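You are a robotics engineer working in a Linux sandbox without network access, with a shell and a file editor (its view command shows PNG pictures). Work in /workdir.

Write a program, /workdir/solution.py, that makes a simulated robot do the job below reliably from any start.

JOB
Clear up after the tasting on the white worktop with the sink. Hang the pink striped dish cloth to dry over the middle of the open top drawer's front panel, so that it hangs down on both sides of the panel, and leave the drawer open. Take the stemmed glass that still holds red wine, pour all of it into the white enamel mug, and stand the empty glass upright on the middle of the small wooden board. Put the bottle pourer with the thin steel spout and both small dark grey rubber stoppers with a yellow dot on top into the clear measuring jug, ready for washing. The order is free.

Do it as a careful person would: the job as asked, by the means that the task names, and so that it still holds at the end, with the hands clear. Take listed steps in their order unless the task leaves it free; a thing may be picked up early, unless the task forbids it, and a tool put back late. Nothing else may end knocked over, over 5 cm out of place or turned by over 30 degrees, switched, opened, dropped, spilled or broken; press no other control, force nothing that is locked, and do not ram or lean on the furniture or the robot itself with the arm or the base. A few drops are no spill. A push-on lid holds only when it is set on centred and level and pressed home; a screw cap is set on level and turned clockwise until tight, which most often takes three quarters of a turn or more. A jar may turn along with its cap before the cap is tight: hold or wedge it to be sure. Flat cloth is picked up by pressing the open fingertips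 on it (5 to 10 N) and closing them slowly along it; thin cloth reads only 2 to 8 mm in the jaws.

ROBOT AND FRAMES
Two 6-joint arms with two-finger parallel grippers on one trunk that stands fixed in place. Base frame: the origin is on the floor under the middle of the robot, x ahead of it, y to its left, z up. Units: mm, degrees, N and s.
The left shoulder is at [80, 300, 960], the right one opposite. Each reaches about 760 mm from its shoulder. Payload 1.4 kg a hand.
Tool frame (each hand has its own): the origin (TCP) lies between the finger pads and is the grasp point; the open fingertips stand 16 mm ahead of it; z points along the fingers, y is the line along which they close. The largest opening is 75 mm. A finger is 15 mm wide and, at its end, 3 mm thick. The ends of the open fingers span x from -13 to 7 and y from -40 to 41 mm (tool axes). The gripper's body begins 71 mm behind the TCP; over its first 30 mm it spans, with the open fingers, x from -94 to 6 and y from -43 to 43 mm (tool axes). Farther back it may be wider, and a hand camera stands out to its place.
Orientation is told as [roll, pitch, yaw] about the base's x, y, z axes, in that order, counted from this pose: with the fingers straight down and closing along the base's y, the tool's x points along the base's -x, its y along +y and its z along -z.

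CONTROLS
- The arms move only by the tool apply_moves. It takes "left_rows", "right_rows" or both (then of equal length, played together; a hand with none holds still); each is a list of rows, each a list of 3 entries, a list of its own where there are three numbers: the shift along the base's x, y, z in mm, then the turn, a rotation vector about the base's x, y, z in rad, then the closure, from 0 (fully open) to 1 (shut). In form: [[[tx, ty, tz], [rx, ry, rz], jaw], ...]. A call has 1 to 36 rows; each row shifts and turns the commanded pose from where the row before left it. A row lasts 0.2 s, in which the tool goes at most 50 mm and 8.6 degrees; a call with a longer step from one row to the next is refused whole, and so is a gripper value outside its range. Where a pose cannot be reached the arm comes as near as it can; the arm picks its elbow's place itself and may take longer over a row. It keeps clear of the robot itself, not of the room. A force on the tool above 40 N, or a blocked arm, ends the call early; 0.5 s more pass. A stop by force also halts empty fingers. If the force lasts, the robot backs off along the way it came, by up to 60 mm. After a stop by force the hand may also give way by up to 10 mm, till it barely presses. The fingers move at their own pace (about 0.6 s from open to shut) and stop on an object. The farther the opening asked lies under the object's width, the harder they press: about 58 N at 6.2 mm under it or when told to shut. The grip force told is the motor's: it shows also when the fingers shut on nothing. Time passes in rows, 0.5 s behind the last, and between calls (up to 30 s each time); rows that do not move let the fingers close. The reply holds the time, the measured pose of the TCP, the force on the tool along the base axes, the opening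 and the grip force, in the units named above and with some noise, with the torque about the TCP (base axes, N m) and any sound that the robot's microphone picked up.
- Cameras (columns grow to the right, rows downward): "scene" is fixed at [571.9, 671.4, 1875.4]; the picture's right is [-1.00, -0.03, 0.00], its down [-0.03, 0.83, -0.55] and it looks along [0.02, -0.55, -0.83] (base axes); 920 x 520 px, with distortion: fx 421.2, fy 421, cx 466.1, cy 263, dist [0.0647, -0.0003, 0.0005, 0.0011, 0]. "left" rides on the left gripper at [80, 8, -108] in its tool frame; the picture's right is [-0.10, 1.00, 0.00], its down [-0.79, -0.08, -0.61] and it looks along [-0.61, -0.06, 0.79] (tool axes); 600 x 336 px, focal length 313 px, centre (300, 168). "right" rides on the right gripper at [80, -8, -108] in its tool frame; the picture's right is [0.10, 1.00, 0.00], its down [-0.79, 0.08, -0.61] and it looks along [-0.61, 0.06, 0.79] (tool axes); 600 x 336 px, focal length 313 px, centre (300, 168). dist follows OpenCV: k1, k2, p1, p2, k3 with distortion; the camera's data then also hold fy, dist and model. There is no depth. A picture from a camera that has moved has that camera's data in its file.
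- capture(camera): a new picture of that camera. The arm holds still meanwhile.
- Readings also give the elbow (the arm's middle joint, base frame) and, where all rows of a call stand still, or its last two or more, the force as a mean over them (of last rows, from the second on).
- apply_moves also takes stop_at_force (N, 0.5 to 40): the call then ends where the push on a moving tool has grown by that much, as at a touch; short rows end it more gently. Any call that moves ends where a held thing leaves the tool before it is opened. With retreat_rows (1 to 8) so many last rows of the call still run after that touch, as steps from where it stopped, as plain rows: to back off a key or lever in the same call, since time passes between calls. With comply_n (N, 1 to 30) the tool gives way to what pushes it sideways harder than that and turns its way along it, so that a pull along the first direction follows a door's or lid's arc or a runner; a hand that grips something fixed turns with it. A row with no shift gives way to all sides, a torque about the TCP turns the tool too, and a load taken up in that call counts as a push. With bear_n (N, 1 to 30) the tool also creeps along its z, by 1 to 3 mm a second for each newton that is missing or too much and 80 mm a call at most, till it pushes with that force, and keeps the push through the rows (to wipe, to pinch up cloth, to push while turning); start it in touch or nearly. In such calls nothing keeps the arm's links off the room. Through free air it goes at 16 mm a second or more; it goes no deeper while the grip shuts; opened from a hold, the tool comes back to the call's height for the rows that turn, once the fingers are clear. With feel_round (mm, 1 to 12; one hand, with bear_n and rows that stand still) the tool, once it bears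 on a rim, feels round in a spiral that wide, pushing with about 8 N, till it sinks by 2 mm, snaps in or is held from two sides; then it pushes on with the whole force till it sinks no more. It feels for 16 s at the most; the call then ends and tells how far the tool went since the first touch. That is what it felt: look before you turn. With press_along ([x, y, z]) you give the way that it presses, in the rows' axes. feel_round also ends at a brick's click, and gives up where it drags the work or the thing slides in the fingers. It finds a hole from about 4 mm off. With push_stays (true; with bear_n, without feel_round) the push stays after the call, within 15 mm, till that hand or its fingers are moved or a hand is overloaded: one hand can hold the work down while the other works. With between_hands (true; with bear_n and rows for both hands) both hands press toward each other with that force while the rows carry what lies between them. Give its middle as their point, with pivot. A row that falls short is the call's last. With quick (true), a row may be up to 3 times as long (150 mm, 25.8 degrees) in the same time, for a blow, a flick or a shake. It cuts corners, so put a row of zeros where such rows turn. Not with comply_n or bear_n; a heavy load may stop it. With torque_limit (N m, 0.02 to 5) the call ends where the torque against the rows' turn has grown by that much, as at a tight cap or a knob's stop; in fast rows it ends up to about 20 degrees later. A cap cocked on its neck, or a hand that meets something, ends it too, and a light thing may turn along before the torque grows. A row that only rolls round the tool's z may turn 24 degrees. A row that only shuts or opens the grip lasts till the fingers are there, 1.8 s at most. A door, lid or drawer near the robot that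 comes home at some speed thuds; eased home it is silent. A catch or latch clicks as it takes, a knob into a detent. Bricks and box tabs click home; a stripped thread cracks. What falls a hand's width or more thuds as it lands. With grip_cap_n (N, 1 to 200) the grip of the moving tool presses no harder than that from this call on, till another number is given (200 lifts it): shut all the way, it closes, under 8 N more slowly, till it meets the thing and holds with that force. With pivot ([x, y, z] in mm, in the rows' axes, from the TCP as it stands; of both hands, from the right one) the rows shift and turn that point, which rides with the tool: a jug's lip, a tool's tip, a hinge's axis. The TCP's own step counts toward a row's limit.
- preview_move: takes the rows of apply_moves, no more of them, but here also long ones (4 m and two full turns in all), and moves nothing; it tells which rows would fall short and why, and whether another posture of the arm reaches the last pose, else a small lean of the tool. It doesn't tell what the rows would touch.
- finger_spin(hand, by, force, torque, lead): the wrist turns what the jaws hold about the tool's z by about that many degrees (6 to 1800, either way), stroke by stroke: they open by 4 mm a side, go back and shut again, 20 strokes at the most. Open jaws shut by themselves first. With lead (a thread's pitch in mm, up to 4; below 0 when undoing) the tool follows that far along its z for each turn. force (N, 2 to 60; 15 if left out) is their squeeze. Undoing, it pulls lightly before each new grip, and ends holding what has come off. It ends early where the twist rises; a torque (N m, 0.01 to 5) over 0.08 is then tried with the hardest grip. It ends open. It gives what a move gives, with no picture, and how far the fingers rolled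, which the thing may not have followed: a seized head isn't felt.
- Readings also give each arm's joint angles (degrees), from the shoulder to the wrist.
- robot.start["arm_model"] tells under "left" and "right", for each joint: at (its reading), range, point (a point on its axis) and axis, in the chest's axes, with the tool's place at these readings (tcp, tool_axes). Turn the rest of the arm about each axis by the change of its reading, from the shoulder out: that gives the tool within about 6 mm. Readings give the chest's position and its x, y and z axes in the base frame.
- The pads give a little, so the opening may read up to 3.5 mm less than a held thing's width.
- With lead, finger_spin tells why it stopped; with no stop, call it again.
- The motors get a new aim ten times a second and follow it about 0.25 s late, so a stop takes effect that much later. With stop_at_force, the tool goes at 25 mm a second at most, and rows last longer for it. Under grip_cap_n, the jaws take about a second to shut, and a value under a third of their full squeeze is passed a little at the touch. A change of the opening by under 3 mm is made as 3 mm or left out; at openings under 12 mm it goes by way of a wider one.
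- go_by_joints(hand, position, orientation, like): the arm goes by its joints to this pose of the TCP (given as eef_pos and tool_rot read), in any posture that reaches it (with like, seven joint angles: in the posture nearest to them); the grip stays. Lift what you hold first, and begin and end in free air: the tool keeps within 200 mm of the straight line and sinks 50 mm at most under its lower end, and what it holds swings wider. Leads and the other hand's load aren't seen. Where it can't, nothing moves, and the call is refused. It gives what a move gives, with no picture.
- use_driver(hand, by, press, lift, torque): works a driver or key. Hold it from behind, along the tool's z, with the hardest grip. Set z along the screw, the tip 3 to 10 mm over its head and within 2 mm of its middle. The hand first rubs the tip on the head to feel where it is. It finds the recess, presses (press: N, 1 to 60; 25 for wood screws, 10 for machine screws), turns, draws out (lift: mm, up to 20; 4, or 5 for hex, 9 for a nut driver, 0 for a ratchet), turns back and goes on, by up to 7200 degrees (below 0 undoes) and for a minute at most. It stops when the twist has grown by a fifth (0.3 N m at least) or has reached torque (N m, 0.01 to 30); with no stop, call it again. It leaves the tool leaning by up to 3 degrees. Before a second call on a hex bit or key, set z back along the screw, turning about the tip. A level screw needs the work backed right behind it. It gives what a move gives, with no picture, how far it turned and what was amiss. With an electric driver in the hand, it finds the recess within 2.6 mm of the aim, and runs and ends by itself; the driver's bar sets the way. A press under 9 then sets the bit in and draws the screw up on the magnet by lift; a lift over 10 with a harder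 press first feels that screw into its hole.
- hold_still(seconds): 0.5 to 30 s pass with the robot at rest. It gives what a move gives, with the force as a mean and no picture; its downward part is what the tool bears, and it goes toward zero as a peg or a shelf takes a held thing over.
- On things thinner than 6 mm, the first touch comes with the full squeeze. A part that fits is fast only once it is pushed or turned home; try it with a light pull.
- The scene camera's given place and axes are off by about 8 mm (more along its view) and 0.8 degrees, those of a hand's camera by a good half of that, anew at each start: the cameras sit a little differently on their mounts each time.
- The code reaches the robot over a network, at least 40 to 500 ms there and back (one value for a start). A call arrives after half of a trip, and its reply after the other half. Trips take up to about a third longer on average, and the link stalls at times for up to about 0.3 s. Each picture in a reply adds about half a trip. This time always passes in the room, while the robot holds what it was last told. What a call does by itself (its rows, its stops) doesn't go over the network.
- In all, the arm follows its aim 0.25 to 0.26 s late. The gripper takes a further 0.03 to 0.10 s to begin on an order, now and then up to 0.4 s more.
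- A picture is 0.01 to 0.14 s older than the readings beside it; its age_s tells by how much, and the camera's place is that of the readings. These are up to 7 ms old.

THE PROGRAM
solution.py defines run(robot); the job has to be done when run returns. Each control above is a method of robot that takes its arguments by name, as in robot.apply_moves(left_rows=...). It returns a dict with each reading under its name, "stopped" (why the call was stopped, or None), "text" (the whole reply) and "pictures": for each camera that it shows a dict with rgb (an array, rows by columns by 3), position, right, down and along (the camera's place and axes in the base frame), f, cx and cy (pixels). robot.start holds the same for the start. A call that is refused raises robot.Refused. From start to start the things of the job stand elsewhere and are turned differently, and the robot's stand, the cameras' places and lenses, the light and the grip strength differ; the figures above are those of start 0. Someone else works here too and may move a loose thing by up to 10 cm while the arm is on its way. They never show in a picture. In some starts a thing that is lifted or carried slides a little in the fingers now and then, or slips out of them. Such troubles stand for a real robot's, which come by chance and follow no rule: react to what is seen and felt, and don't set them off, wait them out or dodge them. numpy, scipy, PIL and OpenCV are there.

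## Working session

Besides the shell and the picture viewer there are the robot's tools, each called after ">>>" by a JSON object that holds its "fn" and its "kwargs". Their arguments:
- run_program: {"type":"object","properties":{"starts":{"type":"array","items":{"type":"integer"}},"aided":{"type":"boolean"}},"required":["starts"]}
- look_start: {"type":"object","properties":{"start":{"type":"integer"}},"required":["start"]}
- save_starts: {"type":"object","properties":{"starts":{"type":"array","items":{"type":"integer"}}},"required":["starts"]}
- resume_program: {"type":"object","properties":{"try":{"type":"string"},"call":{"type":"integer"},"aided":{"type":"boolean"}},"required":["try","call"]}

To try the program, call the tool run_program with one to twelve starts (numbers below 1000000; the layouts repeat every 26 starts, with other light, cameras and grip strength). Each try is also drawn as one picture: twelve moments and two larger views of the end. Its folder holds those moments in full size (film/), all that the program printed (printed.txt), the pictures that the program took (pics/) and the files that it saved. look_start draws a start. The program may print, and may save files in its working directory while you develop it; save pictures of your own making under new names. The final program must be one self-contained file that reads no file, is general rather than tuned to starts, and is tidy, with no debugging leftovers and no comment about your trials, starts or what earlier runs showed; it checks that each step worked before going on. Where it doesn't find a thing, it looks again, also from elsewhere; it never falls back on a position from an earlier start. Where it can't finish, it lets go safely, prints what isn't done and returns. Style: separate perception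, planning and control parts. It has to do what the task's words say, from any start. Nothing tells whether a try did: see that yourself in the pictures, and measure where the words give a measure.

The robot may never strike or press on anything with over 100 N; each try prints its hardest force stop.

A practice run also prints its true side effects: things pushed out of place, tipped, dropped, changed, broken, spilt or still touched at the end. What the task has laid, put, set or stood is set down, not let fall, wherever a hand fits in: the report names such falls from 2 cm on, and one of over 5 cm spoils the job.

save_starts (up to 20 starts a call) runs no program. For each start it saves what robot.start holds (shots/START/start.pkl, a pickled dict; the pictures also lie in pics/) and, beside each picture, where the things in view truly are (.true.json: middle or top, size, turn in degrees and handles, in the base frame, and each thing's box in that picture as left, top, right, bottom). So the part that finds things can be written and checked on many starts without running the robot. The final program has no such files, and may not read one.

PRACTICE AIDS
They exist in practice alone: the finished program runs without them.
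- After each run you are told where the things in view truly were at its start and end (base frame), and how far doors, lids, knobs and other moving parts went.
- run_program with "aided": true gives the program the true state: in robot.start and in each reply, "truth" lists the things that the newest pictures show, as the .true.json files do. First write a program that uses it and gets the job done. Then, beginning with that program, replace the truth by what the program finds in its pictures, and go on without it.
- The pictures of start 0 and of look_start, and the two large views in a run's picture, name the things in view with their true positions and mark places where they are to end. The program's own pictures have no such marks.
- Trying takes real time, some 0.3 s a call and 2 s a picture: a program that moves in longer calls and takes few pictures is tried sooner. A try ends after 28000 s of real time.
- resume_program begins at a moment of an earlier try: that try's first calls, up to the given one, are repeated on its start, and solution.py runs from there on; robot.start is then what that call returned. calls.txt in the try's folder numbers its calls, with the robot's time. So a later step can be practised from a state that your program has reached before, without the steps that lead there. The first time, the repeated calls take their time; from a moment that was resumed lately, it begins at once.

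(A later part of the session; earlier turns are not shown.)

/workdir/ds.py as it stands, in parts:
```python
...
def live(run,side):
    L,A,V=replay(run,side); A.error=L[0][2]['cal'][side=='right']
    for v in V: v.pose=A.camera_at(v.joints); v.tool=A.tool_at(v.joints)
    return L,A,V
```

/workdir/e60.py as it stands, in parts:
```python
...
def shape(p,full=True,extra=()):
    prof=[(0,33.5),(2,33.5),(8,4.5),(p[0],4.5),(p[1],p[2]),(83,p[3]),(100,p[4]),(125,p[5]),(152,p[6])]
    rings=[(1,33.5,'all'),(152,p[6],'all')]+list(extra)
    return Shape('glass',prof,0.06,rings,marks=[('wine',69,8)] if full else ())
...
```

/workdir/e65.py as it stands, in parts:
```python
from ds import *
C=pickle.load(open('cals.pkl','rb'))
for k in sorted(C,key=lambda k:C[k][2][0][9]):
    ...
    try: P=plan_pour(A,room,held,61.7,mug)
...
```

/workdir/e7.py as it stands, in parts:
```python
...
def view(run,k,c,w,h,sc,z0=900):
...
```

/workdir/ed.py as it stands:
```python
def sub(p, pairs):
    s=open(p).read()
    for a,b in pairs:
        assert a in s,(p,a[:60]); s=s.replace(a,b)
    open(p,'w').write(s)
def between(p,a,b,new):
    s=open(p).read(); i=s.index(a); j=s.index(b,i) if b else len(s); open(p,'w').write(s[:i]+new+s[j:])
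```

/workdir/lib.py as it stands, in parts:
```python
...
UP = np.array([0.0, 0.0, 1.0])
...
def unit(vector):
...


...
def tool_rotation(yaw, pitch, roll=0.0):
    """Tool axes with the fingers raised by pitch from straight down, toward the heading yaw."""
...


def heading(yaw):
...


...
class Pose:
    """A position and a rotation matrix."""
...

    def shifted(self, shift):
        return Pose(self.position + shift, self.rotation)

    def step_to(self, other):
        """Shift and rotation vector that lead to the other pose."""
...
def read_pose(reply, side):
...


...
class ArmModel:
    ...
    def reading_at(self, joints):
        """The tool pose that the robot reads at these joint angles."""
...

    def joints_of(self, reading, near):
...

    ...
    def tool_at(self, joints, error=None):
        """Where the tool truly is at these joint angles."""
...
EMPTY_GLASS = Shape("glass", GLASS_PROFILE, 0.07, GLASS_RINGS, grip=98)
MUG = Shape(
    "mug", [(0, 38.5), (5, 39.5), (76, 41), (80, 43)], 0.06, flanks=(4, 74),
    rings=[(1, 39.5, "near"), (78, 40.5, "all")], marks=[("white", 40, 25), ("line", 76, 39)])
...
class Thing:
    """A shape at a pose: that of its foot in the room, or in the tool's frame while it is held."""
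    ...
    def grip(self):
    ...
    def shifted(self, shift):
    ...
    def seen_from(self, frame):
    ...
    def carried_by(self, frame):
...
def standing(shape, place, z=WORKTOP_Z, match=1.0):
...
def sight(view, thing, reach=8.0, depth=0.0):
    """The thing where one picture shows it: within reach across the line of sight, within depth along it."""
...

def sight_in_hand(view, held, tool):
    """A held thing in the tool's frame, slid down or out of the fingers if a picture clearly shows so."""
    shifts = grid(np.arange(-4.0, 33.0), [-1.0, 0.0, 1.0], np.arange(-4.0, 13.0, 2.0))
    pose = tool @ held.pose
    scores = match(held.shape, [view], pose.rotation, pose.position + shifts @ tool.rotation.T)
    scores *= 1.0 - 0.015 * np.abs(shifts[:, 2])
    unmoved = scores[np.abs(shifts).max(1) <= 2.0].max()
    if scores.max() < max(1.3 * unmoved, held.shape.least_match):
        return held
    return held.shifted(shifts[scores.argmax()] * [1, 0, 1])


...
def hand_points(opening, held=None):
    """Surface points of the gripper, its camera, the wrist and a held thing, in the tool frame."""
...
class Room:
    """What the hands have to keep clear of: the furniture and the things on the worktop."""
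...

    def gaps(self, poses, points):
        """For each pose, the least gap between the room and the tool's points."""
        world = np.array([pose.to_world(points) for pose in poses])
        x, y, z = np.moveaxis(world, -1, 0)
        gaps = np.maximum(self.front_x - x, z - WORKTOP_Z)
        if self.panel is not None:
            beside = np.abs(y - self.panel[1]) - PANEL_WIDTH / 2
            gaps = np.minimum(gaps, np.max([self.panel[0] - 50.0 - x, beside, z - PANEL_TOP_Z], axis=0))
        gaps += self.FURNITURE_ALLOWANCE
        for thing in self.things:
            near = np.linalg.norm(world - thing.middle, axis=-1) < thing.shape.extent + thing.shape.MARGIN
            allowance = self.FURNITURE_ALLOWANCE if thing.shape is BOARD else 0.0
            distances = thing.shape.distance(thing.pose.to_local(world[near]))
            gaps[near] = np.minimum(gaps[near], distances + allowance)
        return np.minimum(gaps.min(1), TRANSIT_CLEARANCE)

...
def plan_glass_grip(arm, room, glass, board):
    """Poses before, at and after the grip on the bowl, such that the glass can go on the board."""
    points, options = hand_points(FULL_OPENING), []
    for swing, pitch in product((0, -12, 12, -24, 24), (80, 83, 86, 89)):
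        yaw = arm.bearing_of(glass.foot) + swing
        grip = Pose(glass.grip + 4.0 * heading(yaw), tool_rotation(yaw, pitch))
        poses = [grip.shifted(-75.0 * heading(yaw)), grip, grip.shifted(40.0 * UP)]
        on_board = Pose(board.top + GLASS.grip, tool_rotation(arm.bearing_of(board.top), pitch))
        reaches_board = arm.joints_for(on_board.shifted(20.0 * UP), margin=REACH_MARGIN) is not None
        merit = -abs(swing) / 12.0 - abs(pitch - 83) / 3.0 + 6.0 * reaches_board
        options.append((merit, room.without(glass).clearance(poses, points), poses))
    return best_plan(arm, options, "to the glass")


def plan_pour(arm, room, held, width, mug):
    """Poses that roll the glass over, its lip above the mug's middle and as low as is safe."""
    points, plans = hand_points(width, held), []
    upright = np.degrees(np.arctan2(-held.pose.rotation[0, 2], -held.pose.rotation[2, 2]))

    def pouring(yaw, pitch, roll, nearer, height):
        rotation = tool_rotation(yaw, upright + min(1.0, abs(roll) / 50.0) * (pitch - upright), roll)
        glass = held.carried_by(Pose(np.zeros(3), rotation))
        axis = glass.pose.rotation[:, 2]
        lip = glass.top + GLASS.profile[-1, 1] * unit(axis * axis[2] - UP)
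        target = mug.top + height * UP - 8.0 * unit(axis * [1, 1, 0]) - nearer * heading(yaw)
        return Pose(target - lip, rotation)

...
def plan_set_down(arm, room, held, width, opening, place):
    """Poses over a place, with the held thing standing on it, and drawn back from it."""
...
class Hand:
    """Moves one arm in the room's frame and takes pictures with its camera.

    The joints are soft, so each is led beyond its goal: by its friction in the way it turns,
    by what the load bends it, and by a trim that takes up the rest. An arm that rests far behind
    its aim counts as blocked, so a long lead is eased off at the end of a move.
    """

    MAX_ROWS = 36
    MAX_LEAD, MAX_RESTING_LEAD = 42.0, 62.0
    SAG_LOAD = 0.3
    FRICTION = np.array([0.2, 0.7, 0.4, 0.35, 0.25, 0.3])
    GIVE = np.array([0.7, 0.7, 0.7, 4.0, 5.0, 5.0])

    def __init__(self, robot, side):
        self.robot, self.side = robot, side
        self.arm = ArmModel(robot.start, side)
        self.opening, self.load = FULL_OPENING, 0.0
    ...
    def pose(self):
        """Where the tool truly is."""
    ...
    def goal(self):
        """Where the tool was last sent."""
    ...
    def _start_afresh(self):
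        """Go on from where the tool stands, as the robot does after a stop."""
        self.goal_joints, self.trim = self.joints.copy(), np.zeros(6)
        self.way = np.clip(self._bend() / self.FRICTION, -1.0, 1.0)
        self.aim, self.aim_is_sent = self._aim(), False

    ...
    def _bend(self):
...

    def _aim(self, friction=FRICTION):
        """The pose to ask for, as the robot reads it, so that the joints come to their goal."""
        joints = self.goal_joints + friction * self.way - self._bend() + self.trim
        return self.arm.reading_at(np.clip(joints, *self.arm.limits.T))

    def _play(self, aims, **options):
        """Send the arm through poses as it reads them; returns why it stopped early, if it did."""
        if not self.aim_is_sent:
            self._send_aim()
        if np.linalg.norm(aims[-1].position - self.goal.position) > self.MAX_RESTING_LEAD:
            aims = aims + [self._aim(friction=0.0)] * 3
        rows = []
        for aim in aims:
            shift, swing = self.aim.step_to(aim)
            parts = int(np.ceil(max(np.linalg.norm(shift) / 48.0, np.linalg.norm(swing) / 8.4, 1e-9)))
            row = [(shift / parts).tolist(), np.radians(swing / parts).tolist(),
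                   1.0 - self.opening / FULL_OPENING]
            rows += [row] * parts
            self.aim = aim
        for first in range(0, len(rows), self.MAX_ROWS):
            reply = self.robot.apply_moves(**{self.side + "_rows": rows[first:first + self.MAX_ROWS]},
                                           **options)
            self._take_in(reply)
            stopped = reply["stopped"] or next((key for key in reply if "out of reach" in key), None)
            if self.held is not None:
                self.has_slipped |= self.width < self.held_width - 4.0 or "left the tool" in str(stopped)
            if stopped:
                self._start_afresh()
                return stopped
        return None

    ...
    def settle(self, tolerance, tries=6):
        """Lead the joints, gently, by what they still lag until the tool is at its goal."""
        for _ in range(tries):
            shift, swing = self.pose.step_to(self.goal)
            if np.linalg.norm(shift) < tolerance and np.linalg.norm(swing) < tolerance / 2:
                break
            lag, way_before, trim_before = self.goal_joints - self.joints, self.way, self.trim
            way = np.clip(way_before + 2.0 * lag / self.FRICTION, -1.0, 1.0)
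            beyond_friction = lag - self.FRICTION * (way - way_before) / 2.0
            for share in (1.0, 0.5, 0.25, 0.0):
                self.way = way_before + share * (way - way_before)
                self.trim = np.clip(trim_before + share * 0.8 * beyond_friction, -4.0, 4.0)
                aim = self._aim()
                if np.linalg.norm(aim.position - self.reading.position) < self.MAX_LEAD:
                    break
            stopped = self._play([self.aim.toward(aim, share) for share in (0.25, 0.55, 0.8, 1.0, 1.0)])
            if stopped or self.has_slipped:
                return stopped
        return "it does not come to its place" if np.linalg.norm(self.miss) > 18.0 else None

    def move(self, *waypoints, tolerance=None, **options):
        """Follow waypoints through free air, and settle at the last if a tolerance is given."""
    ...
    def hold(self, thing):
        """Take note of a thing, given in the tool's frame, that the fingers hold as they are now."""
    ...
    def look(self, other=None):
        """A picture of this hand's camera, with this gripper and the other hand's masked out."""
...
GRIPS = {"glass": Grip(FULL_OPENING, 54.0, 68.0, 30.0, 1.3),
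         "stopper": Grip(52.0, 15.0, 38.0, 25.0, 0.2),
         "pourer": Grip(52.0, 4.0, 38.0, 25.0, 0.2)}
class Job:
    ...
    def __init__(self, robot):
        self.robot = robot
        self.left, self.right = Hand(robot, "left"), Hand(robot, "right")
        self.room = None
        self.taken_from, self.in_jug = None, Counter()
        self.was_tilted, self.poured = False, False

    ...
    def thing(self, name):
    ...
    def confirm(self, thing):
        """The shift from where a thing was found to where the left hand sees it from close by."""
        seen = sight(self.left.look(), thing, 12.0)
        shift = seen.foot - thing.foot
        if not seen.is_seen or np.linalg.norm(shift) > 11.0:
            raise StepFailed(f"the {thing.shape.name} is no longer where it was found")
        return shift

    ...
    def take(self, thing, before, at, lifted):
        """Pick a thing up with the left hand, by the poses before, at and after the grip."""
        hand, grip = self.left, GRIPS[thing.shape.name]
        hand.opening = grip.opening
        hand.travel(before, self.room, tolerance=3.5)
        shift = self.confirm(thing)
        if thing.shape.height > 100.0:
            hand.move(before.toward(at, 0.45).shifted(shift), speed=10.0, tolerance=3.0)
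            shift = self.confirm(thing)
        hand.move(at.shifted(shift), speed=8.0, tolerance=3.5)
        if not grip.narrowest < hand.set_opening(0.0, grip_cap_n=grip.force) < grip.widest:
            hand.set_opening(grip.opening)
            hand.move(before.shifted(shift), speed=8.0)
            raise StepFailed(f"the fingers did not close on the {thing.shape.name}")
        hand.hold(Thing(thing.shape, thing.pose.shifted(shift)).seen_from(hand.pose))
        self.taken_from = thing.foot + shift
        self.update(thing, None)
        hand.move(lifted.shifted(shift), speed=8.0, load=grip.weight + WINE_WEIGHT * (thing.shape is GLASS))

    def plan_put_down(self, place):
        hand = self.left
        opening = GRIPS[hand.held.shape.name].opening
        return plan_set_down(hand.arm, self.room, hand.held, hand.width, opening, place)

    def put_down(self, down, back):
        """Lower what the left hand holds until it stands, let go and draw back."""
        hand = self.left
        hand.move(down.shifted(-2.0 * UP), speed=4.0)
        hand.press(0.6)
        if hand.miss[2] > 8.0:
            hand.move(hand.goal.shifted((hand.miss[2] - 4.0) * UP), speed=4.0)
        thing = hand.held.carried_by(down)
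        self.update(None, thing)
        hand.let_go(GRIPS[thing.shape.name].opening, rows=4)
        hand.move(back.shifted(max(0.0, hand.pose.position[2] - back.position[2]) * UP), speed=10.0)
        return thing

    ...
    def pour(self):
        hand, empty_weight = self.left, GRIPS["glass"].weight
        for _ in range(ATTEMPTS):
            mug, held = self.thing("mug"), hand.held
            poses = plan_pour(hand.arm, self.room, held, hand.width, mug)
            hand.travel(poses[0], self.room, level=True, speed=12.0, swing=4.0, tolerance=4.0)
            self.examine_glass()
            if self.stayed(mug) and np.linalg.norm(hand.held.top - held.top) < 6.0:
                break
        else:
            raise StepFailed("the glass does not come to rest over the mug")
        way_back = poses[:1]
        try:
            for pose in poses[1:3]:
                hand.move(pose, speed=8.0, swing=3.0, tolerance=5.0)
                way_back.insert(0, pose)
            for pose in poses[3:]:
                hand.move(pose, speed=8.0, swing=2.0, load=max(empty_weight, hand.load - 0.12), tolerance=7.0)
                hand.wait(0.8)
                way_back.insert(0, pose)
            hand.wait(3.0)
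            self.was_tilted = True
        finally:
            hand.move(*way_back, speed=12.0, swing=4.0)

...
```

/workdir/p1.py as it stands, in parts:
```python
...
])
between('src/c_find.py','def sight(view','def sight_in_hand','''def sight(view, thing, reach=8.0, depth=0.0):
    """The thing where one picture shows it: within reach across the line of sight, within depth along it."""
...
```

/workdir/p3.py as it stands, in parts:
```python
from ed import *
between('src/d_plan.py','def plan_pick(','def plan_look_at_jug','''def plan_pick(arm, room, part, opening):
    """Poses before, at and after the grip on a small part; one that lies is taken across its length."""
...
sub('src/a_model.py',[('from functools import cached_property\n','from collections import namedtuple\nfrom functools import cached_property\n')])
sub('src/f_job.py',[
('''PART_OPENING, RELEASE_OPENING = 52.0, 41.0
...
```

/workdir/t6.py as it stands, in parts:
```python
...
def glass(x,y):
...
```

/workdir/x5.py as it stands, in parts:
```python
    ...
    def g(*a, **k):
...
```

```bash
cd /workdir; cat > p2.py <<'E'
from ed import *
sub('src/c_find.py',[
('def sight_in_hand','''def close_shift(view, thing):
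    """The shift from a thing's given place to where a near picture shows it, or None if it is not there.

    Only a tall thing is large enough in the picture to tell how far away it is.
    """
    seen = sight(view, thing, 12.0, 22.0 * (thing.shape.height > 100.0))
    shift, line = seen.foot - thing.foot, unit(thing.middle - view.pose.position)
    is_near = abs(shift @ line) < 21.0 and np.linalg.norm(np.cross(shift, line)) < 11.0
    return shift if is_near and seen.is_seen and seen.match >= 0.12 else None


def sight_in_hand'''),
])
sub('src/d_plan.py',[
("""    def gaps(self, poses, points):""","""    def shifted(self, shift):
        return Room(self.front_x, self.panel, [thing.shifted(shift) for thing in self.things])

    def gaps(self, poses, points):"""),
("grip = Pose(glass.grip + 4.0 * heading(yaw), tool_rotation(yaw, pitch))","grip = Pose(glass.grip, tool_rotation(yaw, pitch))"),
('''    """Poses that roll the glass over, its lip above the mug's middle and as low as is safe."""''',
'''    """Poses that bring the glass up to the mug and roll it over, its lip above the middle and low."""'''),
("""        target = mug.top + height * UP - 8.0 * unit(axis * [1, 1, 0]) - nearer * heading(yaw)
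""","""        back = nearer + max(0.0, 60.0 - abs(roll))
        target = mug.top + height * UP - 8.0 * unit(axis * [1, 1, 0]) - back * heading(yaw)
"""),
])
sub('src/e_ctrl.py',[
("MAX_LEAD, MAX_RESTING_LEAD = 42.0, 62.0","MAX_LEAD, MAX_RESTING_LEAD, MAX_TRUE_LEAD = 48.0, 36.0, 60.0"),
("""        self.way = np.clip(self._bend() / self.FRICTION, -1.0, 1.0)
""","""        self.way = self._sagging_way()
"""),
('''    def _aim(self, friction=FRICTION):
        """The pose to ask for, as the robot reads it, so that the joints come to their goal."""
        joints = self.goal_joints + friction * self.way - self._bend() + self.trim
        return self.arm.reading_at(np.clip(joints, *self.arm.limits.T))
''','''    def _sagging_way(self):
        return np.clip(self._bend() / self.FRICTION, -1.0, 1.0)

    def _aim(self, way=None):
        """The pose to ask for, as the robot reads it, so that the joints come to their goal."""
        friction = self.FRICTION * (self.way if way is None else way)
        joints = self.goal_joints + friction - self._bend() + self.trim
        return self.arm.reading_at(np.clip(joints, *self.arm.limits.T))

    def _leads_far(self, aim):
        read, true = self.arm.reading_at(self.goal_joints).position, self.goal.position
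        return (np.linalg.norm(aim.position - read) > self.MAX_RESTING_LEAD
                or np.linalg.norm(aim.position - true) > self.MAX_TRUE_LEAD)
'''),
("""        if np.linalg.norm(aims[-1].position - self.goal.position) > self.MAX_RESTING_LEAD:
            aims = aims + [self._aim(friction=0.0)] * 3
""","""        if self.load >= 0.0 and self._leads_far(aims[-1]):
            aims = aims + aims[-1:] + [self._aim(0.5 * self._sagging_way())] * 3
"""),
("""            for share in (1.0, 0.5, 0.25, 0.0):
                self.way = way_before + share * (way - way_before)
                self.trim = np.clip(trim_before + share * 0.8 * beyond_friction, -4.0, 4.0)
                aim = self._aim()
                if np.linalg.norm(aim.position - self.reading.position) < self.MAX_LEAD:
                    break
""","""            for share in (1.0, 0.5, 0.25):
                self.way = way_before + share * (way - way_before)
                self.trim = np.clip(trim_before + share * 0.8 * beyond_friction, -4.0, 4.0)
                aim = self._aim()
                if np.linalg.norm(aim.position - self.reading.position) < self.MAX_LEAD:
                    break
            else:
                self.way, self.trim = way_before, trim_before
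                break
"""),
])
sub('src/f_job.py',[
("""        self.taken_from, self.in_jug = None, Counter()
""","""        self.taken_from, self.survey_error, self.in_jug = None, np.zeros(3), Counter()
"""),
("""        seen = sight(self.left.look(), thing, 12.0)
        shift = seen.foot - thing.foot
        if not seen.is_seen or np.linalg.norm(shift) > 11.0:
""","""        shift = close_shift(self.left.look(), thing)
        if shift is None:
"""),
('''        """Pick a thing up with the left hand, by the poses before, at and after the grip."""
''','''        """Pick a thing up with the left hand, by the poses before, at and after the grip.

        How far off it is seen from close by is also how far off the things round it will be.
        """
'''),
("""        hand.hold(Thing(thing.shape, thing.pose.shifted(shift)).seen_from(hand.pose))
        self.taken_from = thing.foot + shift
""","""        hand.hold(thing.shifted(shift).seen_from(hand.pose))
        self.taken_from, self.survey_error = thing.foot, shift
"""),
("""        hand = self.left
        opening = GRIPS[hand.held.shape.name].opening
        return plan_set_down(hand.arm, self.room, hand.held, hand.width, opening, place)
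""","""        hand, shift = self.left, self.survey_error
        opening = GRIPS[hand.held.shape.name].opening
        return plan_set_down(hand.arm, self.room.shifted(shift), hand.held, hand.width, opening, place + shift)
"""),
("thing = hand.held.carried_by(down)\n","thing = hand.held.carried_by(down).shifted(-self.survey_error)\n"),
("""        hand, empty_weight = self.left, GRIPS["glass"].weight
""","""        hand, empty_weight, shift = self.left, GRIPS["glass"].weight, self.survey_error
"""),
("plan_pour(hand.arm, self.room, held, hand.width, mug)","plan_pour(hand.arm, self.room.shifted(shift), held, hand.width, mug.shifted(shift))"),
("hand.move(*way_back, speed=12.0, swing=4.0)","hand.move(*(pose.shifted(12.0 * UP) for pose in way_back), speed=12.0, swing=4.0)"),
])
E
python3 p2.py; ./build.sh src/dev_log.py x5.py; awk 'length>110' lib.py; python3 e65.py 0 | head -8;  python3 e65.py 40 | head -8;
```

```text
        return plan_set_down(hand.arm, self.room.shifted(shift), hand.held, hand.width, opening, place + shift)
9 -25 pitch 92 10 [54. 51. 42. 44. 45. 45. 45. 44. 43. 43.] [1065. 1049. 1050. 1050. 1053. 1061. 1074. 1085. 1092. 1095.]
20 -16 pitch 92 11 [59. 57. 50. 51. 52. 52. 52. 51. 50. 51. 50.] [1065. 1049. 1050. 1050. 1053. 1061. 1074. 1085. 1092. 1095. 1102.]
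19 -14 pitch 92 10 [61. 58. 51. 52. 53. 54. 53. 52. 52. 52.] [1065. 1049. 1050. 1050. 1053. 1061. 1074. 1085. 1092. 1095.]
12 -11 pitch 92 10 [62. 60. 53. 54. 55. 55. 55. 54. 54. 54.] [1065. 1049. 1050. 1050. 1053. 1061. 1074. 1085. 1092. 1095.]
14 -7 pitch 92 11 [63. 61. 55. 56. 57. 57. 57. 56. 55. 55. 55.] [1065. 1049. 1050. 1050. 1053. 1061. 1074. 1085. 1092. 1095. 1102.]
1 -4 pitch 92 10 [65. 63. 57. 58. 59. 59. 59. 58. 58. 58.] [1065. 1049. 1050. 1050. 1053. 1061. 1074. 1085. 1092. 1095.]
18 -3 pitch 92 11 [65. 63. 57. 59. 59. 60. 59. 59. 58. 58. 58.] [1065. 1049. 1050. 1050. 1053. 1061. 1074. 1085. 1092. 1095. 1102.]
5 -2 pitch 92 10 [66. 64. 58. 59. 60. 61. 60. 59. 59. 59.] [1065. 1049. 1050. 1050. 1053. 1061. 1074. 1085. 1092. 1095.]
9 the mug is out of reach for pouring
20 the mug is out of reach for pouring
19 the mug is out of reach for pouring
12 -11 pitch 104 10 [47. 41. 23. 29. 32. 34. 34. 33. 33. 32.] [1067. 1052. 1062. 1061. 1064. 1071. 1084. 1094. 1102. 1109.]
14 -7 pitch 100 10 [45. 39. 21. 28. 30. 31. 31. 31. 30. 29.] [1066. 1051. 1061. 1056. 1063. 1070. 1083. 1090. 1097. 1104.]
1 -4 pitch 100 10 [47. 43. 28. 33. 35. 36. 36. 36. 35. 34.] [1066. 1051. 1061. 1056. 1063. 1070. 1083. 1090. 1097. 1104.]
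18 -3 pitch 97 11 [43. 38. 20. 26. 28. 30. 29. 28. 27. 26. 26.] [1066. 1050. 1056. 1056. 1062. 1066. 1083. 1089. 1097. 1104. 1106.]
5 -2 pitch 97 10 [45. 40. 23. 28. 30. 32. 31. 30. 29. 28.] [1066. 1050. 1056. 1056. 1062. 1066. 1083. 1089. 1097. 1104.]
```

```bash
cd /workdir; cat > p3.py <<'E'
from ed import *
sub('src/f_job.py',[
("""        opening = GRIPS[hand.held.shape.name].opening
        return plan_set_down(hand.arm, self.room.shifted(shift), hand.held, hand.width, opening, place + shift)
""","""        room, opening = self.room.shifted(shift), GRIPS[hand.held.shape.name].opening
        return plan_set_down(hand.arm, room, hand.held, hand.width, opening, place + shift)
""")])
E
python3 p3.py; ./build.sh src/dev_log.py x5.py; awk 'length>110' lib.py; cat > e68.py <<'E'
from ds import *
import re
# scores of the empty glass from the drawn-back pose
for run in sorted(glob.glob('runs/02[456]_*')):
    try: txt=open(run+'/detail.txt').read(); L,A,V=live(run,'left')
    except: continue
    m=re.search(r'#(\d+) set_opening 7[45]',txt); g=re.search(r'survey glass\[\s*([\d.]+)\s+([-\d.]+)\s+920',txt)
    if not (m and g): continue
    v=[v for v in V if v.call>int(m[1])][0]; t=standing(EMPTY_GLASS,np.array([float(g[1]),float(g[2])]),920.)
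    s=sight(v,t,12.,22.); print(run,s.foot-t.foot,round(s.match,2),close_shift(v,t) is not None)
E
python3 e68.py
```

```text
runs/024_start311 [-0.2 -0.   0.8] 0.29 True
runs/024_start312 [-1.6  0.8 -1.3] 0.27 True
runs/024_start313 [-0.2 -0.7 -0.9] 0.26 True
runs/024_start314 [-3.2  2.3 -1.4] 0.21 True
runs/024_start316 [-3.4  1.7 -1.5] 0.25 True
runs/024_start317 [-1.3  0.9 -2.9] 0.26 True
runs/025_start310 [-2.5  1.2 -5.2] 0.22 True
runs/025_start315 [-1.6  0.8 -1.3] 0.26 True
runs/025_start319 [ 1.4 -3.1 -2.3] 0.29 True
runs/025_start335 [-1.   0.2 -6.3] 0.24 True
runs/026_start318 [-1.6  0.9 -1.2] 0.28 True
runs/026_start320 [-0.1 -1.4 -3.6] 0.25 True
runs/026_start321 [-3.6  1.7 -0.7] 0.24 True
runs/026_start323 [ 2.3 -0.2 -0.3] 0.24 True
runs/026_start336 [-0.4 -0.8 -0.1] 0.24 True
runs/026_start341 [-2.3  0.   0.4] 0.26 True
runs/026_start367 [-2.3 -0.   0.4] 0.27 True
```

>>> {"fn": "run_program", "kwargs": {"starts": [322,341,321,335]}}

```text
start 322: the program ran to its end; ended at 436 s after 195 calls; force stops 0; side effects: none; picture: runs/027_start322/film.png
truly, at the start (base frame, mm): dish cloth middle [721.0, -199.0, 911.0], its own corners [[563.0, -354.0, 907.0], [865.0, -357.0, 911.0], [873.0, -53.0, 911.0], [571.0, -51.0, 910.0]], 100% lying open; used tasting glass middle [650.0, 200.0, 986.0], turned 0.0 degrees; enamel mug middle [785.0, 190.0, 950.0], turned 0.0 degrees; wooden box lid middle [691.0, 33.0, 915.0], turned 27.0 degrees; vacuum stopper middle [610.0, 280.0, 927.0], turned 0.0 degrees; measuring jug middle [626.0, 475.0, 984.0], turned 90.0 degrees; vacuum stopper middle [610.0, 340.0, 927.0], turned 0.0 degrees; bottle pourer middle [687.0, 310.0, 948.0], turned 0.0 degrees; top drawer middle [674.0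, -209.0, 787.0], slid to 150.0 (shut 0.0, open 475.0); opened wine bottle middle [355.0, -665.0, 1030.0], turned 180.0 degrees; opened wine bottle middle [245.0, -665.0, 1030.0], turned 180.0 degrees
truly, at the end (base frame, mm): dish cloth middle [465.0, -210.0, 821.0], its own corners [[426.0, -337.0, 728.0], [535.0, -303.0, 768.0], [533.0, -166.0, 768.0], [426.0, -143.0, 773.0]], 28% lying open; used tasting glass middle [684.0, 31.0, 996.0], turned -14.0 degrees; enamel mug middle [785.0, 190.0, 950.0], turned 0.0 degrees; wooden box lid middle [691.0, 33.0, 915.0], turned 27.0 degrees; vacuum stopper middle [631.0, 431.0, 931.0], turned 101.0 degrees; measuring jug middle [626.0, 475.0, 984.0], turned 90.0 degrees; vacuum stopper middle [649.0, 482.0, 933.0], turned -43.0 degrees; bottle pourer middle [616.0, 446.0, 934.0], turned -1.0 degrees; opened wine bottle middle [355.0, -665.0, 1030.0], turned 180.0 degrees; opened wine bottle middle [245.0, -665.0, 1030.0], turned 180.0 degrees; top drawer middle [674.0, -209.0, 787.0], slid to 150.0 (shut 0.0, open 475.0)
truly, parts that move: top drawer slides from 0 (shut) to 475 (open) mm: 150 at the start, 150 to 150 on the way, 150 at the end; kettle switch turns from 0 (shut) to 14 (open) degrees: 0 at the start, 0 to 0 on the way, 0 at the end; second drawer slides from 0 (shut) to 475 (open) mm: 0 at the start, 0 to 0 on the way, 0 at the end; spray bottle trigger turns from 0 (shut) to 20 (open) degrees: -0 at the start, -0 to -0 on the way, -0 at the end; tap spout turns from 0 (shut) to 60 (open) degrees: 0 at the start, 0 to 0 on the way, 0 at the end
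  [note] 114 heard: thud
  [note] 136 heard: thud
Trouble: the stopper is no longer where it was found.
The job is done.

start 341: the program ran to its end; ended at 350 s after 170 calls; force stops 0; side effects: none; picture: runs/027_start341/film.png
truly, at the start (base frame, mm): dish cloth middle [721.0, -199.0, 911.0], its own corners [[563.0, -354.0, 907.0], [865.0, -357.0, 911.0], [873.0, -53.0, 911.0], [571.0, -51.0, 910.0]], 100% lying open; used tasting glass middle [650.0, 200.0, 986.0], turned 0.0 degrees; enamel mug middle [785.0, 190.0, 950.0], turned 0.0 degrees; wooden box lid middle [705.0, 46.0, 915.0], turned 80.0 degrees; vacuum stopper middle [610.0, 280.0, 927.0], turned 0.0 degrees; measuring jug middle [626.0, 475.0, 984.0], turned 90.0 degrees; vacuum stopper middle [610.0, 340.0, 927.0], turned 0.0 degrees; bottle pourer middle [687.0, 310.0, 948.0], turned 0.0 degrees; top drawer middle [674.0, -209.0, 787.0], slid to 150.0 (shut 0.0, open 475.0); opened wine bottle middle [355.0, -665.0, 1030.0], turned 180.0 degrees; opened wine bottle middle [245.0, -665.0, 1030.0], turned 180.0 degrees
truly, at the end (base frame, mm): dish cloth middle [460.0, -220.0, 819.0], its own corners [[430.0, -342.0, 716.0], [515.0, -328.0, 768.0], [539.0, -129.0, 768.0], [422.0, -131.0, 798.0]], 31% lying open; used tasting glass middle [706.0, 45.0, 996.0], turned -12.0 degrees; enamel mug middle [785.0, 190.0, 950.0], turned 0.0 degrees; wooden box lid middle [705.0, 46.0, 915.0], turned 80.0 degrees; vacuum stopper middle [613.0, 468.0, 931.0], turned 82.0 degrees; measuring jug middle [626.0, 475.0, 984.0], turned 90.0 degrees; vacuum stopper middle [640.0, 484.0, 932.0], turned 53.0 degrees; bottle pourer middle [608.0, 444.0, 933.0], turned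 -113.0 degrees; opened wine bottle middle [355.0, -665.0, 1030.0], turned 180.0 degrees; opened wine bottle middle [245.0, -665.0, 1030.0], turned 180.0 degrees; top drawer middle [674.0, -209.0, 787.0], slid to 150.0 (shut 0.0, open 475.0)
truly, parts that move: top drawer slides from 0 (shut) to 475 (open) mm: 150 at the start, 150 to 150 on the way, 150 at the end; kettle switch turns from 0 (shut) to 14 (open) degrees: 0 at the start, 0 to 0 on the way, 0 at the end; second drawer slides from 0 (shut) to 475 (open) mm: 0 at the start, 0 to 0 on the way, 0 at the end; spray bottle trigger turns from 0 (shut) to 20 (open) degrees: -0 at the start, -0 to -0 on the way, -0 at the end; tap spout turns from 0 (shut) to 60 (open) degrees: 0 at the start, 0 to 0 on the way, 0 at the end
  [note] 110 heard: thud
The job is done.

start 321: the program ran to its end; ended at 375 s after 167 calls; force stops 0; side effects: none; picture: runs/027_start321/film.png
truly, at the start (base frame, mm): dish cloth middle [721.0, -199.0, 911.0], its own corners [[563.0, -354.0, 907.0], [865.0, -357.0, 911.0], [873.0, -53.0, 911.0], [571.0, -51.0, 910.0]], 100% lying open; used tasting glass middle [650.0, 200.0, 986.0], turned 0.0 degrees; enamel mug middle [785.0, 190.0, 950.0], turned 0.0 degrees; wooden box lid middle [641.0, 44.0, 915.0], turned -78.0 degrees; vacuum stopper middle [610.0, 280.0, 927.0], turned 0.0 degrees; measuring jug middle [626.0, 475.0, 984.0], turned 90.0 degrees; vacuum stopper middle [610.0, 340.0, 927.0], turned 0.0 degrees; bottle pourer middle [687.0, 310.0, 948.0], turned 0.0 degrees; top drawer middle [674.0, -209.0, 787.0], slid to 150.0 (shut 0.0, open 475.0); opened wine bottle middle [355.0, -665.0, 1030.0], turned 180.0 degrees; opened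 wine bottle middle [245.0, -665.0, 1030.0], turned 180.0 degrees
truly, at the end (base frame, mm): dish cloth middle [461.0, -211.0, 821.0], its own corners [[428.0, -347.0, 730.0], [530.0, -283.0, 768.0], [537.0, -144.0, 768.0], [416.0, -92.0, 748.0]], 30% lying open; used tasting glass middle [641.0, 43.0, 996.0], turned -14.0 degrees; enamel mug middle [785.0, 190.0, 950.0], turned 0.0 degrees; wooden box lid middle [641.0, 44.0, 915.0], turned -78.0 degrees; vacuum stopper middle [655.0, 468.0, 932.0], turned -15.0 degrees; measuring jug middle [626.0, 474.0, 984.0], turned 90.0 degrees; vacuum stopper middle [630.0, 489.0, 933.0], turned 55.0 degrees; bottle pourer middle [626.0, 458.0, 951.0], turned -40.0 degrees; opened wine bottle middle [355.0, -665.0, 1030.0], turned 180.0 degrees; opened wine bottle middle [245.0, -665.0, 1030.0], turned 180.0 degrees; top drawer middle [674.0, -209.0, 787.0], slid to 150.0 (shut 0.0, open 475.0)
truly, parts that move: top drawer slides from 0 (shut) to 475 (open) mm: 150 at the start, 150 to 150 on the way, 150 at the end; kettle switch turns from 0 (shut) to 14 (open) degrees: 0 at the start, 0 to 0 on the way, 0 at the end; spray bottle trigger turns from 0 (shut) to 20 (open) degrees: -0 at the start, -0 to -0 on the way, -0 at the end; tap spout turns from 0 (shut) to 60 (open) degrees: 0 at the start, 0 to 0 on the way, 0 at the end
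  [note] 109 heard: thud
  [note] 134 heard: thud
The job is done.

start 335: the program ran to its end; ended at 377 s after 179 calls; force stops 0; side effects: none; picture: runs/027_start335/film.png
truly, at the start (base frame, mm): dish cloth middle [721.0, -199.0, 911.0], its own corners [[563.0, -354.0, 907.0], [865.0, -357.0, 911.0], [873.0, -53.0, 911.0], [571.0, -51.0, 910.0]], 100% lying open; used tasting glass middle [650.0, 200.0, 986.0], turned 0.0 degrees; enamel mug middle [785.0, 190.0, 950.0], turned 0.0 degrees; wooden box lid middle [636.0, 53.0, 915.0], turned -74.0 degrees; vacuum stopper middle [610.0, 280.0, 927.0], turned 0.0 degrees; measuring jug middle [626.0, 475.0, 984.0], turned 90.0 degrees; vacuum stopper middle [610.0, 340.0, 927.0], turned 0.0 degrees; bottle pourer middle [687.0, 310.0, 948.0], turned 0.0 degrees; top drawer middle [674.0, -209.0, 787.0], slid to 150.0 (shut 0.0, open 475.0); opened wine bottle middle [355.0, -665.0, 1030.0], turned 180.0 degrees; opened wine bottle middle [245.0, -665.0, 1030.0], turned 180.0 degrees
truly, at the end (base frame, mm): dish cloth middle [462.0, -219.0, 820.0], its own corners [[423.0, -330.0, 731.0], [533.0, -287.0, 768.0], [541.0, -157.0, 768.0], [429.0, -195.0, 769.0]], 25% lying open; used tasting glass middle [639.0, 52.0, 996.0], turned -21.0 degrees; enamel mug middle [785.0, 190.0, 950.0], turned 0.0 degrees; wooden box lid middle [636.0, 53.0, 915.0], turned -74.0 degrees; vacuum stopper middle [618.0, 437.0, 931.0], turned -75.0 degrees; measuring jug middle [626.0, 475.0, 984.0], turned 90.0 degrees; vacuum stopper middle [600.0, 462.0, 930.0], turned 87.0 degrees; bottle pourer middle [633.0, 465.0, 951.0], turned 20.0 degrees; opened wine bottle middle [355.0,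 -665.0, 1030.0], turned 180.0 degrees; opened wine bottle middle [245.0, -665.0, 1030.0], turned 180.0 degrees; top drawer middle [674.0, -209.0, 787.0], slid to 150.0 (shut 0.0, open 475.0)
truly, parts that move: top drawer slides from 0 (shut) to 475 (open) mm: 150 at the start, 150 to 150 on the way, 150 at the end; kettle switch turns from 0 (shut) to 14 (open) degrees: 0 at the start, 0 to 0 on the way, 0 at the end; second drawer slides from 0 (shut) to 475 (open) mm: 0 at the start, 0 to 0 on the way, 0 at the end; spray bottle trigger turns from 0 (shut) to 20 (open) degrees: -0 at the start, -0 to -0 on the way, -0 at the end; tap spout turns from 0 (shut) to 60 (open) degrees: 0 at the start, 0 to 0 on the way, 0 at the end; tap lever turns from 0 (shut) to 40 (open) degrees: 0 at the start, 0 to 0 on the way, 0 at the end
  [note] 118 heard: thud
  [note] 142 heard: thud
The job is done.
```

```bash
cd /workdir; for s in 322 341 321 335; do grep -E 'sight glass|in_hand|move err|hanging|set_opening (6[0-9]\.[1-9]|7)' runs/027_start$s/detail.txt | cut -c1-70 | tr '\n' '|'; echo; done; cat > e69.py <<'E'
from ds import *
import re
for run in sys.argv[1:]:
    L,A,V=live(run,'left'); txt=open(run+'/detail.txt').read()
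    m=re.search(r'mug\[\s*([\d.]+)\s+([\d.]+)',txt); sh=re.findall(r'sight glass \[(.*?)\]',txt); sh=np.array(list(map(float,sh[1].split())))
    room=Room(577,None,[standing(MUG,np.array([float(m[1]),float(m[2])])).shifted(sh)]); g=[]; roll=0
    for i,(n,k,r) in enumerate(L):
        if n!='capture' and 54<r.get('left_width',0)<68:
            q=A.joints_of(read_pose(r,'left'),np.array(r['left_joint angles'])[A.JOINTS]); T=A.tool_at(q); g.append(room.gaps([T],hand_points(62))[0])
            roll=max(roll,np.degrees(np.arccos(-T.rotation[2,0])))
    print(run,'min gap %.1f'%min(g),'calls',len(g),'tilt %.0f'%roll)
E
python3 e69.py runs/027_*
```

```text
 #51 hanging_cloth (136.0, -16.0)| #54 sight glass [ 9.9 -0.4  2.4] 0.28| #56 sight glass [ 8.1 -0.1  1.5] 0.22| #58 set_opening 61.5 err [-0.5 -0.4 -0.3]| #60 sight_in_hand 1.00 [0. 0. 0.] 0| #62 sight_in_hand 1.00 [0. 0. 0.] 0| #86 sight_in_hand 1.00 [0. 0. 0.] 0| #90 set_opening 75.0 err [-0.4  0.5  1.8]|
 #47 set_opening 60.1 err [ 1.4 -1.2 -0.2]| #50 hanging_cloth (170.0, -23.200000000000273)| #53 sight glass [ 7.1 -3.4  2.5] 0.27| #55 sight glass [ 5.5 -2.1  1.6] 0.22| #57 set_opening 61.7 err [-0.8 -0.2  1.5]| #59 sight_in_hand 1.00 [0. 0. 0.] 0| #61 sight_in_hand 1.00 [0. 0. 0.] 0| #83 sight_in_hand 1.00 [0. 0. 0.] 0| #87 set_opening 74.6 err [-1.7 -0.6  1. ]|
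 #39 move err [ 4.8 -0.5  7.1] at [ 602. -199.  924.] e61| #49 hanging_cloth (142.0, -8.0)| #52 sight glass [ 5.1 -0.4  4.8] 0.24| #54 sight glass [1.1 0.3 3.9] 0.20| #56 set_opening 61.6 err [ 0.1 -1.   1.2]| #58 sight_in_hand 1.00 [0. 0. 0.] 0| #60 sight_in_hand 1.00 [0. 0. 0.] 0| #80 move err [ 0.1  1.2 -8.7] at [ 736.  145. 1082.] e53| #82 sight_in_hand 1.00 [0. 0. 0.] 0| #86 set_opening 74.9 err [-0.4 -0.3 -0.5]| #102 move err [-0.8  0.2 -7.9] at [611. 284. 961.] e53| #150 move err [0.3 0.8 9.1] at [ 514.  432. 1081.] e39|
 #48 set_opening 60.1 err [ 0.7 -1.4 -1.4]| #51 hanging_cloth (130.0, -16.0)| #54 sight glass [ 7.7 -2.5  0.7] 0.26| #56 sight glass [ 5.9 -1.3  0.7] 0.20| #58 set_opening 61.9 err [-0.5 -0.6  1.4]| #60 sight_in_hand 1.00 [0. 0. 0.] 0| #62 sight_in_hand 1.00 [0. 0. 0.] 0| #87 sight_in_hand 1.00 [ 5.  0. -2.] 0| #90 sight_in_hand 1.00 [0. 0. 0.] 0| #94 set_opening 74.9 err [-0.1  1.   0.9]|
runs/027_start321 min gap 12.7 calls 25 tilt 115
runs/027_start322 min gap 12.0 calls 27 tilt 118
runs/027_start335 min gap 12.0 calls 29 tilt 119
runs/027_start341 min gap 11.3 calls 25 tilt 115
```

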